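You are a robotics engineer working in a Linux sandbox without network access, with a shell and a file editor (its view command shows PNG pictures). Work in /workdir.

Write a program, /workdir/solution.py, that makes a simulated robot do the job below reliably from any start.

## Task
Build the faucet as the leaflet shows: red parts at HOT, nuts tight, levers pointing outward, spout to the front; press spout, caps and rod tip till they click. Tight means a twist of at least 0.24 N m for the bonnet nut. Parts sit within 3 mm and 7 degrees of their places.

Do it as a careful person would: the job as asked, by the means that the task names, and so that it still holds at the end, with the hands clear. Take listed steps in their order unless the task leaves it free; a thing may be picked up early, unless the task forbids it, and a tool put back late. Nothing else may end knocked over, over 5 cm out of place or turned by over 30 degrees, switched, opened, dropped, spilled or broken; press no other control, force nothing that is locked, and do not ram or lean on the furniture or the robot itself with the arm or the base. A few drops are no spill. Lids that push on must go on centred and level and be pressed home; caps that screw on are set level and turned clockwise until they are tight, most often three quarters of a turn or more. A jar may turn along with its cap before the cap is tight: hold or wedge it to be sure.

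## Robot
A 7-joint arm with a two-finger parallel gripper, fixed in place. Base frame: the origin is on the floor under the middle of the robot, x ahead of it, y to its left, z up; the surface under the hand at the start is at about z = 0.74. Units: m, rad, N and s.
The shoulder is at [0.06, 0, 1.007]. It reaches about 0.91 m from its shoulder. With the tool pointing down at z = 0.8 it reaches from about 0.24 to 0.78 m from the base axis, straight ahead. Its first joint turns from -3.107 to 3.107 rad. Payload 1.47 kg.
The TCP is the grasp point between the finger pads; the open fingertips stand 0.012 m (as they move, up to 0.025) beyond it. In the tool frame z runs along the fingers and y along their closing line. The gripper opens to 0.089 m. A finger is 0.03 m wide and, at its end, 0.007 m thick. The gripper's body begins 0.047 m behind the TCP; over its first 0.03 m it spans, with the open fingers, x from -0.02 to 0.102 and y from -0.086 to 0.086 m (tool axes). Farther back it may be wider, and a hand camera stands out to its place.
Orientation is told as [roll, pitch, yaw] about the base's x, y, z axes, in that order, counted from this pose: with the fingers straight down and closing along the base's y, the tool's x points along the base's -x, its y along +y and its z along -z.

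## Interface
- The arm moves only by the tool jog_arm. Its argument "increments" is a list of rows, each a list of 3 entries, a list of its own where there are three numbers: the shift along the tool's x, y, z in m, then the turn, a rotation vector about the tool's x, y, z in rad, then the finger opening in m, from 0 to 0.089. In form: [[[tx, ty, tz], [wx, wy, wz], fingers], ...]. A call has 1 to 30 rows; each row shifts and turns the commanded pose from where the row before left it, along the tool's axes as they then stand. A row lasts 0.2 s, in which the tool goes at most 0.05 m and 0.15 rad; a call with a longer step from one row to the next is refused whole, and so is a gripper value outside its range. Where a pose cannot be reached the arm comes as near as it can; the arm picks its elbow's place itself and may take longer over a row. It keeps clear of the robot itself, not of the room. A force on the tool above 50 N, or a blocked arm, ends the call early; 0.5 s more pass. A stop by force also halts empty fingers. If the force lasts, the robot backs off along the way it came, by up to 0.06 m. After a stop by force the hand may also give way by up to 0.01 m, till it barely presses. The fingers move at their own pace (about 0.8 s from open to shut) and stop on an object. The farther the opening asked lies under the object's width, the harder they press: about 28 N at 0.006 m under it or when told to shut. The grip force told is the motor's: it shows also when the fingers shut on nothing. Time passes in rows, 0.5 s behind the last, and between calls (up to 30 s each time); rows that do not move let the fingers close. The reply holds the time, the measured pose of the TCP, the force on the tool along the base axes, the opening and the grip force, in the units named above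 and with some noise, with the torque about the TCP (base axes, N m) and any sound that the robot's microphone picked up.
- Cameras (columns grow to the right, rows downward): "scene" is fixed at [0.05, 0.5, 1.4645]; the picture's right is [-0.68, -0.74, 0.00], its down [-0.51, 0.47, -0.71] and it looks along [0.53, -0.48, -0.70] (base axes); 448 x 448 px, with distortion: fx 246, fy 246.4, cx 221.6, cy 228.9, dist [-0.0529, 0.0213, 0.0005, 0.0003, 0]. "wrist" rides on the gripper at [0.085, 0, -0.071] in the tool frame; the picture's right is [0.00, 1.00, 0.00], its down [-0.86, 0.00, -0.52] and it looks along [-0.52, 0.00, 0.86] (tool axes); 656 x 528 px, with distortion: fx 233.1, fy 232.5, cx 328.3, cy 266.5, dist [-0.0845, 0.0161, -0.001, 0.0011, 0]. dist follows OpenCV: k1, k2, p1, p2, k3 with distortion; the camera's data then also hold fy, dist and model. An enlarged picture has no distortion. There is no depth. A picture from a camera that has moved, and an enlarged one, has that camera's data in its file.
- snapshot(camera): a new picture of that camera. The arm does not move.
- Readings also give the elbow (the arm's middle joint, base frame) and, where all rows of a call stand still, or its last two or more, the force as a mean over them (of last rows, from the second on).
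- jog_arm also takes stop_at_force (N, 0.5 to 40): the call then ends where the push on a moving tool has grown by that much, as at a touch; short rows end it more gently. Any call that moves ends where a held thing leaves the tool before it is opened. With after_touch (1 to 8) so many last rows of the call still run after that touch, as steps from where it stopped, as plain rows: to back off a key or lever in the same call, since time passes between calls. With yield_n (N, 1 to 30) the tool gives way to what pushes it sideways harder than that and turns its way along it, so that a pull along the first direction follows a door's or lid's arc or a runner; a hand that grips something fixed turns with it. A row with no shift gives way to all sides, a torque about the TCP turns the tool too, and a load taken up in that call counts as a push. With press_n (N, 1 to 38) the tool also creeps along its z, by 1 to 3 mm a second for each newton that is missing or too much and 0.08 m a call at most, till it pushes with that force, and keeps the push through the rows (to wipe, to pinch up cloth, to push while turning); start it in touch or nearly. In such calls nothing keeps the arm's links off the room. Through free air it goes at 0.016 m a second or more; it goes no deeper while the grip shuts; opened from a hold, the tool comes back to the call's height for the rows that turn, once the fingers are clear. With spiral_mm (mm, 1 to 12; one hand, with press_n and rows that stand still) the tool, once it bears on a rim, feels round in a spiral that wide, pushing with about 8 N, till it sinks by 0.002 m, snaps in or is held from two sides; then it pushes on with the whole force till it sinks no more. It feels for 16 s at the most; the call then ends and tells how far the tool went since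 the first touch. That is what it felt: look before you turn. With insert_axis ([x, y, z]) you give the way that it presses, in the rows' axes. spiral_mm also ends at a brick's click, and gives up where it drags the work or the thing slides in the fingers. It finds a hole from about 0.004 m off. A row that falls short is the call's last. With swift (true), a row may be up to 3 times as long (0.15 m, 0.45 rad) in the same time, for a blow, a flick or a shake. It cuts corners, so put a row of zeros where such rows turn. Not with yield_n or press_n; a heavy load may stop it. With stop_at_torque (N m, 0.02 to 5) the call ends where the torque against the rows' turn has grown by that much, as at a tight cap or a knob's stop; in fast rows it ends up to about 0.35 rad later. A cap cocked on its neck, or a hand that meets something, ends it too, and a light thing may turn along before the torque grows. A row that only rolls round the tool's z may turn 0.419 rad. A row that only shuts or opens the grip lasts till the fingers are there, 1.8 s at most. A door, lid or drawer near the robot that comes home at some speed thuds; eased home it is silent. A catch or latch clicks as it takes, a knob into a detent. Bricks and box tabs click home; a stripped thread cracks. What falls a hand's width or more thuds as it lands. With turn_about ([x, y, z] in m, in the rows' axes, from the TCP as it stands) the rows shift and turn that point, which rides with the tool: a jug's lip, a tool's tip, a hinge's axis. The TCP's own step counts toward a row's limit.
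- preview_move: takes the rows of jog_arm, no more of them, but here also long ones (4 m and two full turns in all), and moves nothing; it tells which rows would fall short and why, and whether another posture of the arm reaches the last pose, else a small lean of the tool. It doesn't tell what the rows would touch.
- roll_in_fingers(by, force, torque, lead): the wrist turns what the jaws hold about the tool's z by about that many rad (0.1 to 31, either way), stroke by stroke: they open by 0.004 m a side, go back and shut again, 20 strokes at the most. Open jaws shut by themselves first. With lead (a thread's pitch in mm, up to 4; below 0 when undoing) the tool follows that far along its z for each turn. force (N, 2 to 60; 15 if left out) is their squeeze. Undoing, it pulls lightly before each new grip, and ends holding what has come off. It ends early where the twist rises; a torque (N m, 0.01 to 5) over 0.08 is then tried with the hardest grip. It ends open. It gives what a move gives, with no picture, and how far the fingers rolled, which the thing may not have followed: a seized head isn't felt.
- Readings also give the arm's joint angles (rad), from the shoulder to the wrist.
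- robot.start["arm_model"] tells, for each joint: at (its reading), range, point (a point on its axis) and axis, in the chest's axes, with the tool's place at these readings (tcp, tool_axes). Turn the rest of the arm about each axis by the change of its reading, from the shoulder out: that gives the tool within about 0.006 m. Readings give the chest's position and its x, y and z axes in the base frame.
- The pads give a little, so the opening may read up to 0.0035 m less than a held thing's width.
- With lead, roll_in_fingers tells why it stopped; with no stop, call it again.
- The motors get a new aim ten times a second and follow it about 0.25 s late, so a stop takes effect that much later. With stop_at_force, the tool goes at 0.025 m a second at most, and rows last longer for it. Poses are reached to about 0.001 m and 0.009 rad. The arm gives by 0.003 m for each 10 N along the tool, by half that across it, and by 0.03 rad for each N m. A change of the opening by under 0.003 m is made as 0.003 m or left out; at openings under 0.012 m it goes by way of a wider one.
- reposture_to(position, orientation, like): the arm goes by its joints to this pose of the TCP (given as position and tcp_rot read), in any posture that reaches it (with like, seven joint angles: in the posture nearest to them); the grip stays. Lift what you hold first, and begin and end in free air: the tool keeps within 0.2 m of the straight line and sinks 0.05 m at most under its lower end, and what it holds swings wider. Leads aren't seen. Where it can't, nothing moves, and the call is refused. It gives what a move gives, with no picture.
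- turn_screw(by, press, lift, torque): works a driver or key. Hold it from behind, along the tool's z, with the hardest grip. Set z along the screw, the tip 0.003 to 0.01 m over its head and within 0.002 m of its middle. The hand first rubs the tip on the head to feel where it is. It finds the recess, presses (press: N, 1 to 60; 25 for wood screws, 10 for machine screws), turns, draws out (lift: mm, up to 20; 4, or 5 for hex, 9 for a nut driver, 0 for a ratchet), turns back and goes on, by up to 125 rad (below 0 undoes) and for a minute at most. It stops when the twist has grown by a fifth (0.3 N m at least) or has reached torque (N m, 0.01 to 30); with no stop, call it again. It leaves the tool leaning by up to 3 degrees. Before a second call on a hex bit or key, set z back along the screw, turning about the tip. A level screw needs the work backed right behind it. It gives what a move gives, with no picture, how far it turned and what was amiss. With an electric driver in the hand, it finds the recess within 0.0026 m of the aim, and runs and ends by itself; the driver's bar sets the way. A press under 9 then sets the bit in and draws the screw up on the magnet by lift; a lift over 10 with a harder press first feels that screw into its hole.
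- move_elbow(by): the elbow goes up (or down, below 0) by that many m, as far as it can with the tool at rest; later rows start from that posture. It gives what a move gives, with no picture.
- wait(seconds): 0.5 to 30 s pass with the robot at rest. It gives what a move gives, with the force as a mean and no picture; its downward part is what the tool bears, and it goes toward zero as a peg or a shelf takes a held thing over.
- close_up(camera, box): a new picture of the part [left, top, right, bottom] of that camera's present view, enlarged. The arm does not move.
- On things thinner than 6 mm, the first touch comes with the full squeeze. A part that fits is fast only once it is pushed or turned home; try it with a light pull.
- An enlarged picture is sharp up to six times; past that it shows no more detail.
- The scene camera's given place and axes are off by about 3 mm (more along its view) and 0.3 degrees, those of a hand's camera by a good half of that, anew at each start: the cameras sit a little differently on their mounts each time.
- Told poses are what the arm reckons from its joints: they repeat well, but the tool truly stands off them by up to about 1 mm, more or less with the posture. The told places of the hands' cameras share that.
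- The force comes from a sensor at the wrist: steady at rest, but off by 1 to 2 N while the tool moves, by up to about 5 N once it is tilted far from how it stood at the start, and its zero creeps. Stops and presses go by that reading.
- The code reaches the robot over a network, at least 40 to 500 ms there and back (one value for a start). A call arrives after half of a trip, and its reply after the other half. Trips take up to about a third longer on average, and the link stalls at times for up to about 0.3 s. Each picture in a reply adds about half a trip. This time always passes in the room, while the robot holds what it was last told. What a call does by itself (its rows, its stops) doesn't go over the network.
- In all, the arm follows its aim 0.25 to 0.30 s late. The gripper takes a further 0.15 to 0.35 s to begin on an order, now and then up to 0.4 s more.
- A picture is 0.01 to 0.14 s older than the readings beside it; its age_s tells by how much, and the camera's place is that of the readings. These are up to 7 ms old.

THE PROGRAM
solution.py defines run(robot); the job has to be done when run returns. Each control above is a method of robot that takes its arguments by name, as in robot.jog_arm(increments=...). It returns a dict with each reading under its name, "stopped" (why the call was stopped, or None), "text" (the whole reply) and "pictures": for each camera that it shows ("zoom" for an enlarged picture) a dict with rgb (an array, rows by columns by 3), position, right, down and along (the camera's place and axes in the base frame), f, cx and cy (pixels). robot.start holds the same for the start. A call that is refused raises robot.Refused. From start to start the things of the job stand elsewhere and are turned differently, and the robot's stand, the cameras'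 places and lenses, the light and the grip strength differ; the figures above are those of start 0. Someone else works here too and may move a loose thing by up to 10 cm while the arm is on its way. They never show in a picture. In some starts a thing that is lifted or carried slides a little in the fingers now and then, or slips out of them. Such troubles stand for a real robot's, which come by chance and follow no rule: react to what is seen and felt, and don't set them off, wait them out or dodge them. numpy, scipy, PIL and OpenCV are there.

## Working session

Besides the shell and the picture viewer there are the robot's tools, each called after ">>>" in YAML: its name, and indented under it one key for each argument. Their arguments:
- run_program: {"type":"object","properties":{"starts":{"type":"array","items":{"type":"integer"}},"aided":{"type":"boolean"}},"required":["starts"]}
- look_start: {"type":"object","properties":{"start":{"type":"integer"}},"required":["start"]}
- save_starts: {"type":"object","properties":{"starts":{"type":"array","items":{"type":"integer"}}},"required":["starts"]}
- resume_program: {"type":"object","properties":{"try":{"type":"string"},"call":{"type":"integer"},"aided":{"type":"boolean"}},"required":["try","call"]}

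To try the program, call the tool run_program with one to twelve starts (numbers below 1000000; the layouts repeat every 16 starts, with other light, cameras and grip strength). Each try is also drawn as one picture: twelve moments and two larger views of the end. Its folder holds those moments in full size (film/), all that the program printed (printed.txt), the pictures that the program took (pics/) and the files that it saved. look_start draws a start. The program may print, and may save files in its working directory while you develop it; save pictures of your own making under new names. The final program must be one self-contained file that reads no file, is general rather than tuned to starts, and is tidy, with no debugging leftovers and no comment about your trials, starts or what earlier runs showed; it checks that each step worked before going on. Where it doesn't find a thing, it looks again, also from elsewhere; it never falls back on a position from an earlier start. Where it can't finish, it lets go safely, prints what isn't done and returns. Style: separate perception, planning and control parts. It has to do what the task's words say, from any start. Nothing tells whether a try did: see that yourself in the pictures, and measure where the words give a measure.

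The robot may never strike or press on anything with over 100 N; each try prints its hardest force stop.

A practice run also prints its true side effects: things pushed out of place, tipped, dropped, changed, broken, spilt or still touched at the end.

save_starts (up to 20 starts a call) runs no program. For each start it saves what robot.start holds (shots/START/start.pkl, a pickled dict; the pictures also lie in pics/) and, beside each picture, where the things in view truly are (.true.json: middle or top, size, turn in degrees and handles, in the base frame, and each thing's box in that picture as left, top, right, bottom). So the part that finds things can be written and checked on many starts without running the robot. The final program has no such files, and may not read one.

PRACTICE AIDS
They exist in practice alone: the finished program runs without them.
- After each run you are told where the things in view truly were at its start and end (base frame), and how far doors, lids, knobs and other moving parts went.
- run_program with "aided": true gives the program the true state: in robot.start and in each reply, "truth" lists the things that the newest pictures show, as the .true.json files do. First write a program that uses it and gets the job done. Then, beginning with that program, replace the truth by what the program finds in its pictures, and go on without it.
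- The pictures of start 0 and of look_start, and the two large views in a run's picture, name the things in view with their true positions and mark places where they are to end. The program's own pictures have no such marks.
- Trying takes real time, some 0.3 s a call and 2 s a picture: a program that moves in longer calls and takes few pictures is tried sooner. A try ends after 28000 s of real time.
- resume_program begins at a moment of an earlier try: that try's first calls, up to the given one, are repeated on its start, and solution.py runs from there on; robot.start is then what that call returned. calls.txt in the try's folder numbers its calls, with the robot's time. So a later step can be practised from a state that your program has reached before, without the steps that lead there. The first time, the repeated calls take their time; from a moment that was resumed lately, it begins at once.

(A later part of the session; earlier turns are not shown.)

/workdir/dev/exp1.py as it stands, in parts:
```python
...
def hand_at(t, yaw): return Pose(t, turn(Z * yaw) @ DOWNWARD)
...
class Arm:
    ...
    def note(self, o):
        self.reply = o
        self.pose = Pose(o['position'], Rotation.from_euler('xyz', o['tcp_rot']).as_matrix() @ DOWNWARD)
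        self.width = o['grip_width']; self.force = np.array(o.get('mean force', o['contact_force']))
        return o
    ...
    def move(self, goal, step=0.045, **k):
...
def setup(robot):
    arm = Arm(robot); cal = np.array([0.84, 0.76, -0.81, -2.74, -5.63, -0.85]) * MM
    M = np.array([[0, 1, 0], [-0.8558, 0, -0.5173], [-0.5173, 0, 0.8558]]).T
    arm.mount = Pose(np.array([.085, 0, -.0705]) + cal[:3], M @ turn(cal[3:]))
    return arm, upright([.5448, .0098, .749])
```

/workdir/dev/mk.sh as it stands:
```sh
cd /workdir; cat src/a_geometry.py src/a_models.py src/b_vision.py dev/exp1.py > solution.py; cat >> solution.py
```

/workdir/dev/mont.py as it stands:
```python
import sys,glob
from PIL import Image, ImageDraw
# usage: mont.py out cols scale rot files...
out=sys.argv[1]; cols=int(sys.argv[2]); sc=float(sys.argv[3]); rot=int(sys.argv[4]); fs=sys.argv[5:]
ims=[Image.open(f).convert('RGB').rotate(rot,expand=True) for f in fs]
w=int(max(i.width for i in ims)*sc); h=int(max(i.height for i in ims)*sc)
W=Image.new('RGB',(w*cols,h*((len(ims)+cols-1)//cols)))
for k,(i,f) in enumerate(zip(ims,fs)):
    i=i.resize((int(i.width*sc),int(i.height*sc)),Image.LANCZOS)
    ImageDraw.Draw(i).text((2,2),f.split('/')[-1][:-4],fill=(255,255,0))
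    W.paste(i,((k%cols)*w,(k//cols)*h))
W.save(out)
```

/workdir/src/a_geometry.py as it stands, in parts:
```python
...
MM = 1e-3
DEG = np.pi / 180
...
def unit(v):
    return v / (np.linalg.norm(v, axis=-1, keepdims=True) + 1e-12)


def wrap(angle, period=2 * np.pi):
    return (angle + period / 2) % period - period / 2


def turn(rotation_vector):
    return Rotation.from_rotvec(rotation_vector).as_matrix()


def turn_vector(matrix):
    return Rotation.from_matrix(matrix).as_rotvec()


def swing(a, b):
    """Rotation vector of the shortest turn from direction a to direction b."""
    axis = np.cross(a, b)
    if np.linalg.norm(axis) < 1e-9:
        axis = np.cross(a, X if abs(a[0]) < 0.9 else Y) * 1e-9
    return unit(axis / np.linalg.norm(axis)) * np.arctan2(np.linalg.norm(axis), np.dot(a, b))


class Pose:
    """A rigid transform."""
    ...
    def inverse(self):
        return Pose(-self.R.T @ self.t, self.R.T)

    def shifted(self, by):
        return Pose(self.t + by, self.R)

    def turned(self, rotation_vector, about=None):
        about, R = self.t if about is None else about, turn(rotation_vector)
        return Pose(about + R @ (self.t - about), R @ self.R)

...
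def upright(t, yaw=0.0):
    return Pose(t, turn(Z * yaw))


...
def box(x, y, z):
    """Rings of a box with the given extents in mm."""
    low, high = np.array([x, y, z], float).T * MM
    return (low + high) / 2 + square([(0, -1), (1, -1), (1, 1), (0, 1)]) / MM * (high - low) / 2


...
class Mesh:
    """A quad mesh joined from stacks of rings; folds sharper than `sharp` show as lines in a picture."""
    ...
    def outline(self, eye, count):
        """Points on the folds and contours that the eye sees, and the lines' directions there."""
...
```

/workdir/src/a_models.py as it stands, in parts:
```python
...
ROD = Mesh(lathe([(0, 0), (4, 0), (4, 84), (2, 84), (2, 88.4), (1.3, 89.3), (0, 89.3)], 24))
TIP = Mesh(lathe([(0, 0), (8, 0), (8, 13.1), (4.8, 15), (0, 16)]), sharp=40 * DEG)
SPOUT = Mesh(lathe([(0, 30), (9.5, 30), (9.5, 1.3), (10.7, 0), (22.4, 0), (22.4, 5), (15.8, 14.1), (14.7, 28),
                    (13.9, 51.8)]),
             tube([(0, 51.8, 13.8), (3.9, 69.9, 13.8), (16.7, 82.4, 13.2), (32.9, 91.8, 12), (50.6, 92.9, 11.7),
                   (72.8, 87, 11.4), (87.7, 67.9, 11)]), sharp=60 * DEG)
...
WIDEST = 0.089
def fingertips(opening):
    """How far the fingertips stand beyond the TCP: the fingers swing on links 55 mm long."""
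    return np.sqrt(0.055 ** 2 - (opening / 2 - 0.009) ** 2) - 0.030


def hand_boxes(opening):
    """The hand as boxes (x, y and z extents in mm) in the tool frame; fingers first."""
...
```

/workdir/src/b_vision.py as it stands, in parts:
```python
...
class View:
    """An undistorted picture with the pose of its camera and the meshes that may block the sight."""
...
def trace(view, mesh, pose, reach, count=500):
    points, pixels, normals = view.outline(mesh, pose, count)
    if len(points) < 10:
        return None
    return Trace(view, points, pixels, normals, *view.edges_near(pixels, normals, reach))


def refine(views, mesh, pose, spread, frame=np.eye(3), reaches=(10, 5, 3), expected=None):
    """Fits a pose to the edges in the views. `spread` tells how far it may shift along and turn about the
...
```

>>> run_program:
  starts: [0]

```text
start 0: the program ran to its end; ended at 100 s after 98 calls; force stops 0; side effects: none; picture: runs/013_start0/film.png
truly, at the start (base frame, m): red cartridge middle [0.595, -0.19, 0.785], turned -90.0 degrees; chrome bell cover middle [0.53, -0.315, 0.771], turned -95.0 degrees; faucet lever middle [0.401, -0.224, 0.757], turned 155.0 degrees; blue cartridge middle [0.595, 0.21, 0.785], turned -90.0 degrees; chrome bell cover middle [0.334, 0.345, 0.771], turned 55.0 degrees; faucet lever middle [0.408, 0.234, 0.757], turned 110.0 degrees; black base ring middle [0.317, 0.262, 0.753], turned -45.0 degrees; black base ring middle [0.417, 0.142, 0.754], turned -137.0 degrees; black base ring middle [0.495, -0.2, 0.754], turned -90.0 degrees; drain lift rod middle [0.5, 0.32, 0.794], turned -90.0 degrees; bonnet nut middle [0.595, -0.265, 0.758], turned -90.0 degrees; red index cap middle [0.466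, -0.141, 0.755], turned 157.0 degrees; bonnet nut middle [0.595, 0.285, 0.758], turned -90.0 degrees; blue index cap middle [0.423, 0.393, 0.755], turned -32.0 degrees; faucet spout middle [0.423, -0.33, 0.803], turned -90.0 degrees; brass rod tip middle [0.436, -0.083, 0.757], turned 25.0 degrees
truly, at the end (base frame, m): red cartridge middle [0.595, -0.19, 0.785], turned -90.0 degrees; chrome bell cover middle [0.53, -0.315, 0.771], turned -95.0 degrees; faucet lever middle [0.401, -0.224, 0.757], turned 155.0 degrees; blue cartridge middle [0.595, 0.21, 0.785], turned -90.0 degrees; chrome bell cover middle [0.334, 0.345, 0.771], turned 55.0 degrees; faucet lever middle [0.408, 0.234, 0.757], turned 110.0 degrees; black base ring middle [0.317, 0.262, 0.753], turned -45.0 degrees; black base ring middle [0.417, 0.142, 0.754], turned -137.0 degrees; black base ring middle [0.495, -0.2, 0.754], turned -90.0 degrees; drain lift rod middle [0.5, 0.32, 0.794], turned -90.0 degrees; bonnet nut middle [0.595, -0.265, 0.758], turned -90.0 degrees; red index cap middle [0.466, -0.141, 0.755], turned 157.0 degrees; bonnet nut middle [0.595, 0.285, 0.758], turned -90.0 degrees; blue index cap middle [0.423, 0.393, 0.755], turned -32.0 degrees; faucet spout middle [0.423, -0.33, 0.803], turned -90.0 degrees; faucet deck middle [0.545, 0.01, 0.777], turned -90.0 degrees
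.9  -0.2   0.0   0.0   0.0
 -0.6   0.9  -0.7  -0.2   0.0   0.0   0.0
 -0.9   0.9  -0.7  -0.2   0.0   0.0   0.0
 -1.2   0.9  -0.7  -0.2   0.0   0.0   0.0
 -0.9   0.9  -0.7  -0.2   0.0   0.0   0.0
 -0.6   0.9  -0.7  -0.2   0.0   0.0   0.0
 -0.3   0.9  -0.7  -0.2   0.0   0.0   0.0
 -0.0   0.9  -0.7  -0.2   0.0   0.0   0.0
axis 2
  0.3   0.0   0.0   0.0   0.0   0.0   0.0
  0.6   0.0   0.0   0.0   0.0   0.0   0.0
  0.9  -0.7   0.7   1.1   0.0   0.0   0.0
  1.2  -0.7   0.7   1.1   0.0   0.0   0.0
  1.5  -0.7   0.7   1.1   0.0   0.0   0.0
  1.8  -0.7   0.5   2.1   0.0   0.0   0.0
  2.1  -0.8   0.7   2.2   0.0   0.0   0.0
  2.4  -0.8   0.7   2.1   0.0   0.0   0.0
  2.1  -0.8   0.7   2.1   0.0   0.0   0.0
  1.8  -0.8   0.7   2.1   0.0   0.0   0.0
  1.5  -0.8   0.7   2.1   0.0   0.0   0.0
  1.2  -0.8   0.7   0.9   0.0   0.0   0.0
  0.9  -0.8   0.7   0.9   0.0   0.0   0.0
  0.6  -0.8   0.7   0.9   0.0   0.0   0.0
  0.3  -0.8   0.8   0.1   0.0   0.0   0.0
 -0.0  -0.8   0.8   0.1   0.0   0.0   0.0
 -0.3  -0.8   0.8   0.1   0.0   0.0   0.0
 -0.6  -0.9   0.7  -0.7   0.0   0.0   0.0
 -0.9  -0.7   0.7  -0.7   0.0   0.0   0.0
 -1.2  -0.7   0.7  -0.6   0.0   0.0   0.0
 -0.9  -0.7   0.7  -0.6   0.0   0.0   0.0
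 -0.6  -0.7   0.7  -0.6   0.0   0.0   0.0
 -0.3  -0.7   0.7  -0.6   0.0   0.0   0.0
 -0.0  -0.8   0.6   0.1   0.0   0.0   0.0
repeat
  0.0   0.0   0.4   0.3   0.0   0.0   0.0   0.0
  0.0   0.0   0.4   0.2   0.0   0.0   0.0   0.0
  0.0   0.0   0.4   0.5  -0.1   0.0   0.0   0.0
  0.0   0.0   0.4   0.6   0.1   0.0   0.0   0.0
  0.0   0.0   0.4   0.6   0.1   0.0   0.0   0.0
  0.0   0.0   0.4   0.2   0.0   0.0   0.0   0.0
  0.1  -0.1   0.2   0.1  -0.1   0.0   0.0   0.0
  0.4   0.0   0.8   0.0   0.3   0.0   0.0   0.0
 -0.1   0.2   0.3   0.6   0.3   0.0   0.0   0.0
  0.6   0.6   0.6   0.2  -0.5   0.0   0.0   0.0
 -0.0  -0.3   0.9   0.2  -0.1   0.0   0.0   0.0
 -0.3  -0.2   1.0  -0.0  -0.2   0.0   0.0   0.0
 -1.3  -0.2   0.5   0.1  -0.0   0.0   0.0   0.0
 -1.3  -0.5   0.6   0.3   0.2   0.0   0.0   0.0
 -0.9  -0.4   0.6  -0.2  -0.4   0.0   0.0   0.0
 -0.3   0.3   0.7   0.8   0.0  -0.0  -0.0   1.0
 -0.2   0.8   0.8   0.2  -0.1   0.0   0.0   0.0
 -0.4   0.6   0.8   0.5  -0.3   0.0   0.0   0.0
  0.2   0.3   1.0  -0.3  -0.1   0.0   0.0   0.0
 -0.3  -0.3   0.7  -0.0  -0.3   0.0   0.0   0.0
wait
 -0.3  -0.3   0.8   0.1  -0.5   0.0   0.0   0.0
 -0.3  -0.3   0.8   0.1  -0.5   0.0   0.0   0.0
 -0.3  -0.3   0.8   0.1  -0.5   0.0   0.0   0.0
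 -0.3  -0.3   0.8   0.1  -0.5   0.0   0.0   0.0
```

```bash
cd /workdir && head -n 42 runs/013_start0/printed.txt
```

```text
axis 0
  0.3   0.3  -0.0  -0.4   0.0   0.0   0.0
  0.6   1.3  -0.8  -0.4   0.0   0.0   0.0
  0.9   1.3  -0.7  -0.4   0.0   0.0   0.0
  1.2   1.3  -0.7  -0.4   0.0   0.0   0.0
  1.5   1.7   0.1  -0.4   0.0   0.0   0.0
  1.8   2.6  -0.5  -0.5   0.0   0.0   0.0
  2.1   2.4  -0.4  -0.5   0.0   0.0   0.0
  2.4   2.4  -0.4  -0.5   0.0   0.0   0.0
  2.1   2.4  -0.4  -0.5   0.0   0.0   0.0
  1.8   2.4  -0.4  -0.5   0.0   0.0   0.0
  1.5   1.6   0.0  -0.5   0.0   0.0   0.0
  1.2   1.7  -0.1  -0.5   0.0   0.0   0.0
  0.9   1.7  -0.1  -0.5   0.0   0.0   0.0
  0.6   1.0  -0.6  -0.4   0.0   0.0   0.0
  0.3   0.5   0.2  -0.5   0.0   0.0   0.0
 -0.0   0.5  -0.2  -0.5   0.0   0.0   0.0
 -0.3   0.4  -0.1  -0.5   0.0   0.0   0.0
 -0.6   0.5  -0.2  -0.5   0.0   0.0   0.0
 -0.9  -0.4  -0.3  -0.4   0.0   0.0   0.0
 -1.2  -0.2  -0.5  -0.3   0.0   0.0   0.0
 -0.9  -0.2  -0.5  -0.3   0.0   0.0   0.0
 -0.6  -0.2  -0.5  -0.3   0.0   0.0   0.0
 -0.3  -0.2  -0.5  -0.3   0.0   0.0   0.0
 -0.0  -0.2  -0.5  -0.3   0.0   0.0   0.0
axis 1
  0.3   0.0   0.0   0.0   0.0   0.0   0.0
  0.6   0.5   1.0  -0.2   0.0   0.0   0.0
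  0.9   0.6   1.1  -0.2   0.0   0.0   0.0
  1.2   0.6   1.1  -0.2   0.0   0.0   0.0
  1.5   0.5   1.1  -0.2   0.0   0.0   0.0
  1.8   1.2   1.9   0.0   0.0   0.0   0.0
  2.1   0.4   2.0  -0.1   0.0   0.0   0.0
  2.4   0.4   2.0  -0.1   0.0   0.0   0.0
  2.1   0.4   2.0  -0.1   0.0   0.0   0.0
  1.8   0.4   2.0  -0.1   0.0   0.0   0.0
  1.5   0.4   2.0  -0.1   0.0   0.0   0.0
  1.2   1.3   1.5  -0.1   0.0   0.0   0.0
  0.9   0.4   0.8  -0.2   0.0   0.0   0.0
  0.6   0.5   0.7  -0.2   0.0   0.0   0.0
  0.3   0.5   0.7  -0.2   0.0   0.0   0.0
 -0.0   0.5   0.7  -0.2   0.0   0.0   0.0
```

```bash
cd /workdir && sh dev/mk.sh <<'EOF'
def run(robot):
    arm, deck = setup(robot)
    g = hand_at([.55,.1,.93], np.pi)
    arm.move(g); arm.move(g.shifted(Z*-0.02))
    def rel(rows):
        arm.note(robot.jog_arm(increments=[[list(map(float,r)),[0,0,0],arm.opening] for r in rows]))
    f=open('log.txt','w')
    for ax in range(3):
        c=0; last=None
        for s in [1]*16+[-1]*16:
            rel([np.eye(3)[ax]*s*0.00025]); c+=s*.25
            o=arm.reply
            if last is None or np.linalg.norm(arm.pose.t-last)>.00025: print(ax,c,np.round(arm.pose.t/MM,1),o['tcp_rot'],o['joint angles'],file=f); last=arm.pose.t
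EOF
```

```text
(no output)
```

>>> run_program:
  starts: [0]

```text
start 0: the program ran to its end; ended at 81 s after 98 calls; force stops 0; side effects: none; picture: runs/014_start0/film.png
truly, at the start (base frame, m): red cartridge middle [0.595, -0.19, 0.785], turned -90.0 degrees; chrome bell cover middle [0.53, -0.315, 0.771], turned -95.0 degrees; faucet lever middle [0.401, -0.224, 0.757], turned 155.0 degrees; blue cartridge middle [0.595, 0.21, 0.785], turned -90.0 degrees; chrome bell cover middle [0.334, 0.345, 0.771], turned 55.0 degrees; faucet lever middle [0.408, 0.234, 0.757], turned 110.0 degrees; black base ring middle [0.317, 0.262, 0.753], turned -45.0 degrees; black base ring middle [0.417, 0.142, 0.754], turned -137.0 degrees; black base ring middle [0.495, -0.2, 0.754], turned -90.0 degrees; drain lift rod middle [0.5, 0.32, 0.794], turned -90.0 degrees; bonnet nut middle [0.595, -0.265, 0.758], turned -90.0 degrees; red index cap middle [0.466, -0.141, 0.755], turned 157.0 degrees; bonnet nut middle [0.595, 0.285, 0.758], turned -90.0 degrees; blue index cap middle [0.423, 0.393, 0.755], turned -32.0 degrees; faucet spout middle [0.423, -0.33, 0.803], turned -90.0 degrees; brass rod tip middle [0.436, -0.083, 0.757], turned 25.0 degrees
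truly, at the end (base frame, m): red cartridge middle [0.595, -0.19, 0.785], turned -90.0 degrees; chrome bell cover middle [0.53, -0.315, 0.771], turned -95.0 degrees; faucet lever middle [0.401, -0.224, 0.757], turned 155.0 degrees; blue cartridge middle [0.595, 0.21, 0.785], turned -90.0 degrees; chrome bell cover middle [0.334, 0.345, 0.771], turned 55.0 degrees; faucet lever middle [0.408, 0.234, 0.757], turned 110.0 degrees; black base ring middle [0.317, 0.262, 0.753], turned -45.0 degrees; black base ring middle [0.417, 0.142, 0.754], turned -137.0 degrees; black base ring middle [0.495, -0.2, 0.754], turned -90.0 degrees; drain lift rod middle [0.5, 0.32, 0.794], turned -90.0 degrees; bonnet nut middle [0.595, -0.265, 0.758], turned -90.0 degrees; red index cap middle [0.466, -0.141, 0.755], turned 157.0 degrees; bonnet nut middle [0.595, 0.285, 0.758], turned -90.0 degrees; blue index cap middle [0.423, 0.393, 0.755], turned -32.0 degrees; faucet spout middle [0.423, -0.33, 0.803], turned -90.0 degrees; brass rod tip middle [0.436, -0.083, 0.757], turned 25.0 degrees
```

```bash
cd /workdir && cat runs/014_start0/log.txt
```

```text
0 0.25 [550.3  99.8 910.2] [0.0, 0.0, -3.138] [1.297, 0.398, -1.206, 1.997, 0.435, 1.04, -0.115]
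0 0.75 [551.  101.  910.3] [0.0, 0.0, -3.138] [1.295, 0.401, -1.203, 1.993, 0.436, 1.042, -0.115]
0 1.0 [551.  100.7 910.3] [0.0, 0.0, -3.138] [1.293, 0.401, -1.204, 1.993, 0.436, 1.042, -0.115]
0 2.0 [551.9 100.  910.3] [0.0, 0.0, -3.138] [1.29, 0.403, -1.201, 1.99, 0.438, 1.044, -0.117]
0 2.75 [552.7 100.6 910.3] [0.0, 0.0, -3.138] [1.286, 0.405, -1.197, 1.986, 0.44, 1.045, -0.117]
0 3.5 [553.2  99.9 910.2] [0.0, 0.0, -3.138] [1.281, 0.407, -1.196, 1.984, 0.442, 1.045, -0.119]
0 3.0 [552.6 100.8 910.3] [0.0, 0.0, -3.138] [1.286, 0.405, -1.197, 1.988, 0.44, 1.044, -0.117]
0 2.0 [551.8 100.1 910.2] [-0.002, 0.0, -3.138] [1.29, 0.401, -1.201, 1.991, 0.436, 1.042, -0.117]
0 1.25 [551.2 100.6 910.2] [0.0, 0.0, -3.138] [1.293, 0.4, -1.203, 1.993, 0.435, 1.042, -0.113]
0 0.25 [550.3 100.  910.3] [-0.002, 0.0, -3.138] [1.297, 0.396, -1.206, 1.997, 0.433, 1.04, -0.113]
1 0.25 [550.3 100.1 910.3] [0.0, 0.0, -3.138] [1.297, 0.396, -1.206, 1.997, 0.433, 1.04, -0.113]
1 1.5 [549.8  99.3 910.1] [-0.002, 0.0, -3.138] [1.3, 0.393, -1.208, 2.0, 0.429, 1.038, -0.113]
1 1.75 [550.4  98.3 910.1] [0.0, -0.002, -3.138] [1.295, 0.396, -1.206, 1.998, 0.431, 1.04, -0.115]
1 3.25 [549.8  97.7 910.3] [-0.002, 0.0, -3.138] [1.299, 0.393, -1.21, 2.002, 0.429, 1.038, -0.115]
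1 3.5 [550.3  97.2 910.2] [0.0, -0.002, -3.138] [1.293, 0.394, -1.206, 1.998, 0.431, 1.038, -0.119]
1 2.75 [549.6  97.8 910.3] [0.0, 0.0, -3.138] [1.299, 0.393, -1.21, 2.002, 0.429, 1.038, -0.115]
1 2.5 [550.4  98.6 910.4] [0.0, 0.0, -3.138] [1.295, 0.394, -1.206, 1.998, 0.431, 1.038, -0.115]
1 1.25 [550.4 100.1 910.2] [-0.002, 0.0, -3.138] [1.297, 0.396, -1.204, 1.997, 0.431, 1.04, -0.113]
2 0.25 [550.4 100.  910.3] [0.0, 0.0, -3.138] [1.297, 0.396, -1.204, 1.997, 0.431, 1.04, -0.113]
2 0.75 [550.4 100.1 909.1] [0.0, 0.0, -3.138] [1.293, 0.396, -1.203, 1.998, 0.433, 1.037, -0.113]
2 2.0 [550.2 100.1 908.1] [0.0, 0.0, -3.138] [1.292, 0.398, -1.199, 2.0, 0.435, 1.035, -0.115]
2 3.25 [550.4  99.7 907.1] [0.0, 0.0, -3.138] [1.292, 0.4, -1.197, 2.0, 0.436, 1.033, -0.115]
2 2.75 [550.4 100.  908.2] [-0.002, 0.0, -3.138] [1.293, 0.398, -1.199, 2.0, 0.435, 1.035, -0.115]
2 1.5 [550.3  99.9 909.2] [-0.002, 0.0, -3.138] [1.293, 0.396, -1.201, 1.998, 0.433, 1.037, -0.113]
2 0.25 [550.2  99.9 910.4] [-0.002, 0.0, -3.138] [1.295, 0.394, -1.203, 1.997, 0.429, 1.038, -0.112]
```

```bash
cd /workdir && cat > src/e_control.py <<'EOF'


# ======================================================================================================
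# Control
# ======================================================================================================

class Trouble(Exception):
    """A step did not go as planned."""


class Dropped(Trouble):
    """The part has left the fingers."""


class Arm:
    """Moves the arm and the fingers, and keeps the latest readings."""
    GIVE = 0.6 * MM  # how far the tool yields to a newton

    def __init__(self, robot):
        self.robot, self.opening, self.holding, self.clicks = robot, WIDEST, None, 0
        self.zero = np.zeros(3)
        self.note(robot.start)

    def note(self, reply, aim=None):
        """Takes in a reply. The joints move in small jumps, so a small miss shifts the aim only in part."""
        self.reply, self.width = reply, reply["grip_width"]
        self.pose = Pose(reply["position"], Rotation.from_euler("xyz", reply["tcp_rot"]).as_matrix() @ DOWNWARD)
        self.force = np.array(reply.get("mean force", reply["contact_force"])) - self.zero
        self.clicks += any(word in str(reply.get("heard")) for word in ("snap", "click"))
        if aim is None or reply.get("stopped") or np.linalg.norm(self.pose.t - aim.t) > 1.3 * MM:
            self.aim = self.pose
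        else:
            self.aim = aim.shifted(0.5 * (self.pose.t - aim.t)).turned(0.5 * turn_vector(self.pose.R @ aim.R.T))
        if self.holding and self.width < self.holding / 2:
            self.holding = None
            raise Dropped("the part left the fingers")

    def rows(self, poses):
        return [[(a.R.T @ (b.t - a.t)).tolist(), turn_vector(a.R.T @ b.R).tolist(), float(self.opening)]
                for a, b in zip([self.aim, *poses], poses)]

    def follow(self, poses, **guards):
        """Runs through the poses. Returns False if the move was stopped on the way."""
        for k in range(0, len(poses), 30):
            batch = poses[k:k + 30]
            self.note(self.robot.jog_arm(increments=self.rows(batch), **guards), batch[-1])
            if self.reply["stopped"]:
                return False
        return True

    def path(self, *waypoints, step=0.04):
        poses, here = [], self.aim
        roll = wrap(lean_and_roll(here)[1] + self.reply["joint angles"][6]) - self.reply["joint angles"][6]
        for there in waypoints:
            leg, roll = between(here, there, roll, step)
            poses, here = poses + leg, there
        return poses

    def move(self, *waypoints, step=0.04):
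        """Moves through free air."""
        for _ in range(2):
            if self.follow(self.path(*waypoints, step=step)) and np.linalg.norm(self.pose.t - waypoints[-1].t) < 5 * MM:
                return
            if np.linalg.norm(self.pose.t - waypoints[-1].t) > 0.02:
                break
            waypoints = waypoints[-1:]
        raise Trouble(f"the arm fell short ({self.reply['stopped']})")

    def settle(self, goal, point=np.zeros(3)):
        """Brings a point of the tool's frame precisely to its place, and zeroes the force there."""
        for _ in range(4):
            self.move(goal)
            miss = goal.inverse()(self.pose(point))
            if np.linalg.norm(miss[:2] - point[:2]) < 0.45 * MM and abs(miss[2] - point[2]) < 0.8 * MM:
                break
        self.zero, self.force = self.zero + self.force, np.zeros(3)

    def feel(self, goal, force=4, step=1.5 * MM):
        """Moves gently to the goal. Returns False if the tool touched something on the way."""
        return self.follow(self.path(goal, step=step), stop_at_force=force) and np.linalg.norm(self.force) < force

    def press(self, line, force, until=lambda: False):
        """Pushes straight down with a rising force, keeping the tool on the upright line through a pose.
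        Under load the arm bends outward, which the steps take back. Stops early once `until` holds."""
        outward = unit((line.t - SHOULDER) * [1, 1, 0])
        for _ in range(8 + int(force / 3)):
            load = self.force[2]
            if load > force - 1 or until():
                return
            down = np.clip((force - load) * self.GIVE, 1 * MM, 3.5 * MM if load > 3 else 2 * MM)
            aside = 0.7 * (line.t - self.pose.t + self.force * self.GIVE) * [1, 1, 0]
            aside -= outward * 0.3 * down * (load > 1.5)
            upright_again = 0.7 * turn_vector(line.R @ self.pose.R.T)
            goal = self.aim.shifted(aside - Z * down).turned(upright_again)
            self.follow(self.path(goal, step=2 * MM))

    def ease_off(self):
        """Backs off until the tool bears no load."""
        for _ in range(5):
            if np.linalg.norm(self.force) < 2:
                return
            outward = unit((self.pose.t - SHOULDER) * [1, 1, 0])
            self.follow([self.aim.shifted((self.force + 0.3 * self.force[2] * outward) * self.GIVE * 0.85)])

    def set_fingers(self, opening):
        self.opening, self.holding = float(np.clip(opening, 0, WIDEST)), None
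        self.follow([self.aim] * 2)
EOF
cat > src/d_planning.py <<'EOF'


# ======================================================================================================
# Planning
# ======================================================================================================

SHOULDER = np.array([0.06, 0, 1.007])
DOWNWARD = np.diag([-1.0, 1, -1])


def azimuth(point):
    return np.arctan2(point[1], point[0] - SHOULDER[0])


def hand_pose(t, roll=0.0, lean=np.zeros(3)):
    """A tool pose: pointing down with its camera outward, then rolled about the vertical, then leaned."""
    return Pose(t, turn(lean) @ turn(Z * (azimuth(t) + np.pi + roll)) @ DOWNWARD)


def lean_and_roll(hand):
    lean = swing(-Z, hand.axis)
    level = turn(-lean) @ hand.R
    return lean, wrap(np.arctan2(level[1, 0], level[0, 0]) - azimuth(hand.t))


def between(start, goal, roll, step):
    """Poses from start to goal that keep the last joint off its stops, and the roll at their end."""
    lean, (last_lean, last_roll) = lean_and_roll(start)[0], lean_and_roll(goal)
    if abs(wrap(last_roll - roll)) < 0.2:
        last_roll = roll + wrap(last_roll - roll)
    for count in itertools.count(1 + int(np.linalg.norm(goal.t - start.t) / step)):
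        poses = [hand_pose(start.t + u * (goal.t - start.t), roll + u * (last_roll - roll),
                           lean + u * (last_lean - lean)) for u in np.linspace(0, 1, count + 1)]
        if all(np.trace(a.R.T @ b.R) > 1 + 2 * np.cos(0.14) for a, b in zip(poses, poses[1:])):
            return poses[1:], last_roll
EOF
cat > dev/exp2.py <<'EOF'

class Eye:
    def __init__(self, robot, arm):
        self.robot, self.arm = robot, arm
        self.lens = robot.snapshot(camera='wrist')['pictures']['wrist']
        cal = np.array([0.84, 0.76, -0.81, -2.74, -5.63, -0.85]) * MM
        M = np.array([[0, 1, 0], [-0.8558, 0, -0.5173], [-0.5173, 0, 0.8558]]).T
        self.mount = Pose(np.array([.085, 0, -.0705]) + cal[:3], M @ turn(cal[3:]))
    def look(self, point, half, blockers=()):
        arm = self.arm
        cam = arm.pose @ self.mount; d = cam.inverse()(point); L = self.lens
        xy = d[:2] / d[2]; r2 = xy @ xy; u = np.array([L['cx'], L['cy']]) + L['f'] * xy * (1 + L['dist'][0] * r2 + L['dist'][1] * r2 * r2)
        h = max(44, half * L['f'] / d[2])
        o = self.robot.close_up(camera='wrist', box=[int(u[0] - h * 1.24), int(u[1] - h), int(u[0] + h * 1.24), int(u[1] + h)])
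        return View(o['pictures']['zoom'], cam, [(Mesh(*[box(*b) for b in hand_boxes(arm.width)[:9]]), arm.pose), *blockers])
    def viewpose(self, P, roll, theta, dist):
        h = hand_pose(P, roll)
        return h.shifted(- dist * h.R @ [-np.sin(theta), 0, np.cos(theta)] - h.R @ self.mount.t)
NSHOT = [0]
def dump(v, items, tag):
    im = v.rgb[..., ::-1].copy()
    for mesh, pose in items:
        for p in v.outline(mesh, pose, 300)[1]: cv2.circle(im, tuple(int(round(c * 16)) for c in p), 10, (255, 0, 255), -1, cv2.LINE_AA, 4)
    NSHOT[0] += 1
    cv2.imwrite(f'o{NSHOT[0]:03d}_{tag}.png', im)
def travel(arm, goal, z=0.97):
    up = lambda p: p.shifted(Z * max(0, z - p.t[2]))
    arm.move(up(arm.aim), up(goal), goal)
def see(arm, eye, mesh, pose, rolls, spread, tag):
    c = pose(mesh.centre); vs = []
    for r in rolls:
        travel(arm, eye.viewpose(c, r, 0.6, 0.2 + mesh.radius * .6)); vs.append(eye.look(c, mesh.radius + 0.01))
    pose, s = refine(vs, mesh, pose, spread, reaches=(20, 12, 6, 3))
    for v in vs: dump(v, [(mesh, pose)], tag)
    print(tag, 'seen', np.round(pose.t, 4), round(pose.tilt / DEG, 1), round(pose.yaw / DEG, 1), round(s, 2))
    return pose
def take(arm, hand, pose, width):
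    arm.opening = width + 0.016
    arm.move(hand.shifted(-hand.axis * 0.07)); arm.settle(hand.shifted(-hand.axis * 0.02)); print('  down', arm.feel(hand, step=.003))
    arm.set_fingers(width - 0.008); print('  grip', arm.width, arm.reply['finger_force']); arm.holding = arm.width
    held = arm.pose.inverse() @ pose
    arm.move(arm.aim.shifted(Z * 0.04), step=0.01)
    return held
def inhand(arm, eye, mesh, held, round_, tag):
    p = arm.pose @ held; v = eye.look(p(mesh.centre), mesh.radius)
    q, s = refine([v], mesh, p, [.002, .001, .001, .005, .03, 1e-5 if round_ else .03], arm.pose.R, reaches=(14, 8, 4, 3))
    dump(v, [(mesh, q)], tag); h = arm.pose.inverse() @ q
    print('  inhand', np.round(held.t / MM, 1), np.round(h.t / MM, 1), np.round(turn_vector(h.R @ held.R.T) / DEG, 1), round(s, 2))
    return h
def watch(arm, deck, point):
    def f():
        print('    ', np.round(deck.inverse()(arm.pose(point)) / MM, 1), 'F', np.round(arm.force, 1), 'T', arm.reply['torque'], 'lean', np.round(lean_and_roll(arm.pose)[0][:2] / DEG, 1), arm.reply.get('heard', ''))
        return False
    return f
EOF
cat > dev/mk2.sh <<'EOF'
cd /workdir; cat src/a_geometry.py src/a_models.py src/b_vision.py src/d_planning.py src/e_control.py dev/exp2.py > solution.py; cat >> solution.py
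EOF
sed -n 296,308p runs/012_start0/calls.txt
sh dev/mk2.sh <<'EOF'
def run(robot):
    arm = Arm(robot); eye = Eye(robot, arm); deck = upright([.5453, .0099, .749])
    arm.opening = 0.05
    arm.move(arm.aim.shifted(Z * .05))
    rod = see(arm, eye, ROD, deck @ Pose([.037, 0, .02]), (-.8, .8), [.002, .002, .001, .02, .02, 1e-5], 'rod')
    print('rod top', np.round(deck.inverse()(rod([0, 0, .0893])) / MM, 1))
    tip = see(arm, eye, TIP, upright([.436, -.083, .749]), (-.9, 0), [.003, .003, .001, .01, .01, 1e-5], 'tip')
    held = take(arm, hand_pose(tip([0, 0, .002 + fingertips(.016)])), tip, .016)
    top = rod([0, 0, .0893]); h = hand_pose(top); travel(arm, h.shifted(top + Z * .03 - h(held.t)))
    held = inhand(arm, eye, TIP, held, True, 'tip')
    h = h.shifted(top + Z * .002 - h(held.t)); arm.settle(h, held.t); w = watch(arm, deck, held.t); w()
    print(arm.feel(h.shifted(-Z * .008), 3, .001)); w()
    arm.press(h, 12, w); w(); arm.ease_off(); w()
    arm.set_fingers(.028); arm.move(arm.aim.shifted(Z * .03)); arm.set_fingers(0)
    h = hand_pose(top + Z * (.016 + fingertips(0))); arm.settle(h); w = watch(arm, deck, Z * fingertips(0))
    print(arm.feel(h.shifted(-Z * .008), 3, .001)); w()
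    arm.press(h, 36, w); w(); arm.ease_off(); w(); print(arm.clicks)
    arm.move(arm.aim.shifted(Z * .03)); arm.opening = .06
    sp = see(arm, eye, SPOUT, upright([.4648, -.330, .749], np.pi), (-1.0, 0.6), [.004, .004, .002, .04, .04, .05], 'spout')
    grasp = Pose([0, 0, .04 + fingertips(.028)], np.diag([-1., 1, -1]))
    held = take(arm, sp @ grasp, sp, .028)
    seat = deck @ upright([0, 0, .03], np.pi)
    travel(arm, seat.shifted(Z * .045) @ held.inverse(), 1.0)
    held = inhand(arm, eye, SPOUT, held, False, 'spout')
    h = seat.shifted(Z * .029) @ held.inverse(); arm.settle(h, held.t); w = watch(arm, deck, held.t); w()
    print(arm.feel(h.shifted(-Z * .031), 4, .0012)); w()
    arm.press(h, 36, w); w(); arm.ease_off(); w(); print(arm.clicks)
    inhand(arm, eye, SPOUT, held, False, 'spout')
    arm.set_fingers(.044); arm.move(arm.aim.shifted(Z * .09))
    see(arm, eye, SPOUT, seat, (-1.0, 0.6), [.004, .004, .002, .04, .04, .05], 'spout')
EOF
```

```text
296 473.0 s jog_arm
297 473.8 s jog_arm
298 474.5 s jog_arm
299 475.3 s jog_arm
300 477.7 s jog_arm
301 480.1 s jog_arm
302 482.4 s jog_arm
303 484.7 s jog_arm
304 486.1 s jog_arm
305 487.3 s jog_arm
306 488.6 s jog_arm
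307 491.1 s jog_arm
308 492.1 s jog_arm
```

>>> resume_program:
  try: "012_start0"
  call: 305

```text
start 0: the program ran to its end; ended at 598 s after 89 calls; force stops 0; side effects: none; picture: runs/015_start0/film.png
truly, at the start (base frame, m): red cartridge middle [0.595, -0.19, 0.785], turned -90.0 degrees; chrome bell cover middle [0.53, -0.315, 0.771], turned -95.0 degrees; faucet lever middle [0.401, -0.224, 0.757], turned 155.0 degrees; blue cartridge middle [0.595, 0.21, 0.785], turned -90.0 degrees; chrome bell cover middle [0.334, 0.345, 0.771], turned 55.0 degrees; faucet lever middle [0.408, 0.234, 0.757], turned 110.0 degrees; black base ring middle [0.317, 0.262, 0.753], turned -45.0 degrees; black base ring middle [0.417, 0.142, 0.754], turned -137.0 degrees; black base ring middle [0.495, -0.2, 0.754], turned -90.0 degrees; drain lift rod middle [0.5, 0.32, 0.794], turned -90.0 degrees; bonnet nut middle [0.595, -0.265, 0.758], turned -90.0 degrees; red index cap middle [0.466, -0.141, 0.755], turned 157.0 degrees; bonnet nut middle [0.595, 0.285, 0.758], turned -90.0 degrees; blue index cap middle [0.423, 0.393, 0.755], turned -32.0 degrees; faucet spout middle [0.423, -0.33, 0.803], turned -90.0 degrees; brass rod tip middle [0.436, -0.083, 0.757], turned 25.0 degrees
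truly, at the end (base frame, m): chrome bell cover middle [0.545, 0.112, 0.801], turned -48.0 degrees; faucet lever middle [0.401, -0.224, 0.757], turned 155.0 degrees; blue cartridge middle [0.595, 0.21, 0.785], turned -90.0 degrees; chrome bell cover middle [0.334, 0.345, 0.771], turned 55.0 degrees; faucet lever middle [0.545, 0.137, 0.833], turned 91.0 degrees; black base ring middle [0.316, 0.262, 0.753], turned -45.0 degrees; black base ring middle [0.546, 0.112, 0.774], turned -136.0 degrees; black base ring middle [0.545, 0.01, 0.774], turned -64.0 degrees; drain lift rod middle [0.582, 0.01, 0.814], turned -125.0 degrees; bonnet nut middle [0.595, -0.265, 0.758], turned -90.0 degrees; red index cap middle [0.545, 0.111, 0.848], turned -172.0 degrees; blue index cap middle [0.423, 0.393, 0.755], turned -32.0 degrees; faucet spout middle [0.504, 0.01, 0.834], turned -90.0 degrees; brass rod tip middle [0.582, 0.01, 0.862], turned 39.0 degrees; faucet deck middle [0.545, 0.01, 0.777], turned -90.0 degrees; faucet parts board middle [0.485, 0.01, 0.756], turned -90.0 degrees
1.000e-01 1.224e+02] F [-0.1 -0.5  0.8] T [0.1, 0.02, -0.03] lean [-0.1 -0. ] 
     [ 37.2  -0.7 122.4] F [-0.3 -0.2  3. ] T [0.07, -0.01, -0.03] lean [-0.1 -0.2] 
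     [ 37.1  -0.2 122.2] F [-0.4 -0.2  5.6] T [0.05, -0.02, -0.01] lean [ 0.3 -0.1] 
     [ 37.  -0. 122.] F [-0.5 -0.2  9.3] T [0.04, -0.07, -0.01] lean [-0.1 -0.4] 
     [ 3.680e+01 -1.000e-01  1.219e+02] F [-0.1 -0.2 13.3] T [0.07, -0.01, -0.02] lean [ 0.3 -0.3] 
     [ 36.7  -0.  121.8] F [-0.  -0.3 18.3] T [0.09, -0.01, -0.02] lean [-0.1 -0.5] 
     [ 36.1  -0.2 120.8] F [ 0.4  0.1 21.4] T [0.03, -0.02, -0.01] lean [-0.1 -0.6] snap
     [ 36.3  -0.2 120.8] F [-0.1  0.3 25.8] T [0.04, 0.01, -0.03] lean [-0.1 -0. ] 
     [3.740e+01 1.000e-01 1.209e+02] F [-0.8  0.1 31.2] T [0.04, 0.07, -0.02] lean [-0.1 -0.3] 
     [ 37.1  -0.  120.8] F [-0.7  0.1 35.5] T [0.02, 0.04, -0.01] lean [ 0.2 -0.2] 
     [ 34.4  -0.4 121.4] F [-0.1 -0.2  0.9] T [0.05, 0.0, -0.02] lean [0.1 2. ] 
1
spout seen [ 0.4661 -0.3302  0.7511] 5.1 -179.9 0.7
  down True
  grip 0.0288 27.5
  inhand [-0.3  0.  65.5] [ 0.6  0.1 66. ] [-0.1  0.7  0.3] 0.74
     [ 0.4  0.6 59.2] F [0. 0. 0.] T [0.04, -0.11, -0.01] lean [-0.2  0.6] 
False
     [-0.8  0.3 31.9] F [ 0.3 -0.1 -0.3] T [0.05, -0.07, -0.04] lean [-0.   0.7] 
     [-0.8  0.3 31.9] F [ 0.3 -0.1 -0.3] T [0.05, -0.07, -0.04] lean [-0.   0.7] 
     [-0.   0.  31.5] F [-0.8 -0.8  3.8] T [0.02, 0.09, -0.03] lean [-0.1  0.9] 
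     [ 0.7  0.1 31.3] F [-1.  -0.7 10.1] T [0.09, 0.06, -0.02] lean [0.1 0.6] 
     [ 0.9  0.  31.2] F [-0.2  0.3 13.8] T [0.14, 0.07, -0.02] lean [0.2 0.2] 
     [ 0.9  0.1 31.5] F [-0.7 -0.5 18.7] T [0.08, -0.01, -0.01] lean [0.1 0.6] 
     [ 0.8  0.1 31.4] F [ 0.1 -0.3 23.6] T [0.08, 0.03, -0.01] lean [0.1 0.2] 
     [ 1.2 -0.1 31.3] F [-1.   0.4 28.3] T [0.06, 0.04, -0.01] lean [0.1 0. ] 
     [-0.4 -0.2 28.2] F [-0.2  0.  30. ] T [0.07, 0.02, -0.02] lean [0.  0.5] 
     [ 0.4 -0.6 25.3] F [ 3.1 -0.5 29. ] T [0.08, -0.06, -0.09] lean [-0.1  0.8] snap
     [ 0.3 -0.4 21.3] F [ 2.4 -0.9 30. ] T [0.02, -0.07, -0.02] lean [0.1 0.7] 
     [-0.1 -0.2 17.7] F [ 2.6 -0.9 29.8] T [0.03, -0.05, -0.02] lean [0.1 0.7] 
     [-0.3 -0.3 14.4] F [ 1.5 -0.1 29.8] T [0.06, 0.01, -0.01] lean [0.2 0.8] 
     [-0.2 -0.2 14.3] F [-0.6 -1.1 36.3] T [0.07, 0.09, 0.0] lean [0.1 0.7] 
     [-1.7 -0.3 14.4] F [ 1.   0.3 -3.2] T [0.1, -0.01, -0.01] lean [0.2 2.6] 
2
  inhand [ 0.6  0.1 66. ] [ 4.   0.  64.5] [-0.1  0.1  0.5] 0.38
spout seen [0.5452 0.0099 0.7796] 0.4 -179.8 0.72
```

```bash
cd /workdir && python3 - <<'E'
import json,glob,pickle,numpy as np
d=json.load(open('shots/0/pics/000_scene.true.json')); print(d.keys())
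names=set()
for s in range(16):
    T={}
    for c in ('scene','wrist'):
        d=json.load(open(f'shots/{s}/pics/000_{c}.true.json'))
        for k,v in d.items():
            if isinstance(v,list):
                for t in v:
                    if isinstance(t,dict): T[(t['name'],tuple(t.get('centre',t.get('top',[0]))))]=t; names.add(t['name'])
    S=pickle.load(open(f'shots/{s}/start.pkl','rb'))
    o=[(t['name'][-8:],t.get('centre'),t.get('yaw'),t.get('size')) for t in T.values() if any(w in t['name'] for w in ('deck','leaf','board','sheet'))]
    print(s,len(T),S['position'],S['tcp_rot'],S['joint angles'],np.round(S['pictures']['scene']['position'],2),o)
print(names)
E
```

```text
dict_keys(['time_s', 'things'])
0 16 [0.4602, 0.0507, 1.0635] [0.0, 0.0, -0.002] [1.56, -0.714, -1.03, 1.991, -0.597, 1.569, -2.478] [0.05 0.5  1.46] []
1 16 [-0.1, 0.4562, 1.0849] [-0.002, 0.002, -0.004] [1.888, 0.019, 0.019, 1.681, 0.002, 1.442, -1.23] [0.05 0.65 1.46] []
2 15 [0.4358, 0.0614, 1.0886] [0.004, -0.002, 0.002] [1.478, -0.698, -0.911, 1.99, -0.531, 1.616, -2.471] [0.4  0.65 1.46] []
3 16 [0.3794, 0.1396, 1.0448] [0.0, 0.0, 0.002] [1.286, -0.604, -0.668, 2.229, -0.363, 1.419, -2.374] [0.05 0.65 1.3 ] []
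4 16 [0.2313, 0.4319, 1.0857] [0.0, 0.0, 0.002] [1.19, -0.047, 0.002, 1.754, 0.0, 1.435, -1.95] [0.4  0.65 1.46] []
5 16 [0.4073, 0.3456, 1.042] [0.0, 0.0, 0.0] [0.756, 0.035, 0.028, 1.785, -0.002, 1.321, -2.358] [0.4  0.65 1.46] []
6 16 [0.1861, 0.449, 1.0078] [-0.002, -0.004, 0.004] [1.286, -0.033, 0.012, 1.962, -0.003, 1.215, -1.845] [0.4 0.5 1.3] []
7 16 [0.4283, 0.3187, 1.0249] [0.0, 0.0, 0.0] [0.679, 0.03, 0.035, 1.84, 0.0, 1.272, -2.428] [0.05 0.5  1.3 ] []
8 16 [0.06, 0.4072, 1.0059] [0.0, 0.0, -0.001] [1.532, -0.23, 0.035, 2.173, 0.009, 1.201, -1.578] [0.22 0.65 1.3 ] []
9 16 [0.0792, 0.465, 1.0963] [0.0, 0.0, 0.0] [1.513, -0.04, 0.016, 1.716, 0.0, 1.466, -1.613] [0.4  0.65 1.46] []
10 16 [0.0142, 0.4262, 1.0165] [0.0, 0.0, 0.002] [1.676, -0.164, 0.002, 2.073, 0.0, 1.23, -1.464] [0.4  0.5  1.46] []
11 16 [0.0226, 0.3758, 1.0582] [0.0, 0.0, 0.0] [1.644, -0.344, 0.023, 2.124, 0.007, 1.361, -1.478] [0.05 0.65 1.46] []
12 16 [0.0078, 0.4677, 1.0381] [0.0, 0.0, 0.0] [1.677, -0.03, 0.003, 1.869, 0.0, 1.302, -1.461] [0.22 0.5  1.46] []
13 16 [0.4613, 0.0338, 0.998] [-0.002, 0.002, 0.0] [1.545, -0.799, -1.117, 2.152, -0.707, 1.45, -2.456] [ 0.22 -0.5   1.3 ] []
14 15 [0.427, 0.3206, 1.0155] [0.0, 0.0, 0.0] [0.679, 0.033, 0.038, 1.862, -0.002, 1.246, -2.423] [ 0.22 -0.5   1.46] []
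15 16 [0.0471, 0.47, 1.0796] [0.0, 0.0, 0.0] [1.592, -0.03, 0.007, 1.752, 0.0, 1.419, -1.543] [0.22 0.65 1.46] []
{'red cartridge', 'chrome bell cover', 'faucet spout', 'blue cartridge', 'brass rod tip', 'faucet lever', 'red index cap', 'blue index cap', 'black base ring', 'drain lift rod', 'bonnet nut'}
```

```bash
cd /workdir && python3 dev/mont.py /tmp/a.png 4 0.75 0 $(for i in 0 1 2 3 4 5 6 7 8 9 10 11 12 13 14 15; do echo shots/$i/pics/000_scene.png; done); python3 dev/mont.py /tmp/b.png 4 0.55 0 $(for i in 0 1 2 3 4 5 6 7 8 9 10 11 12 13 14 15; do echo shots/$i/pics/000_wrist.png; done)
```

```text
(no output)
```

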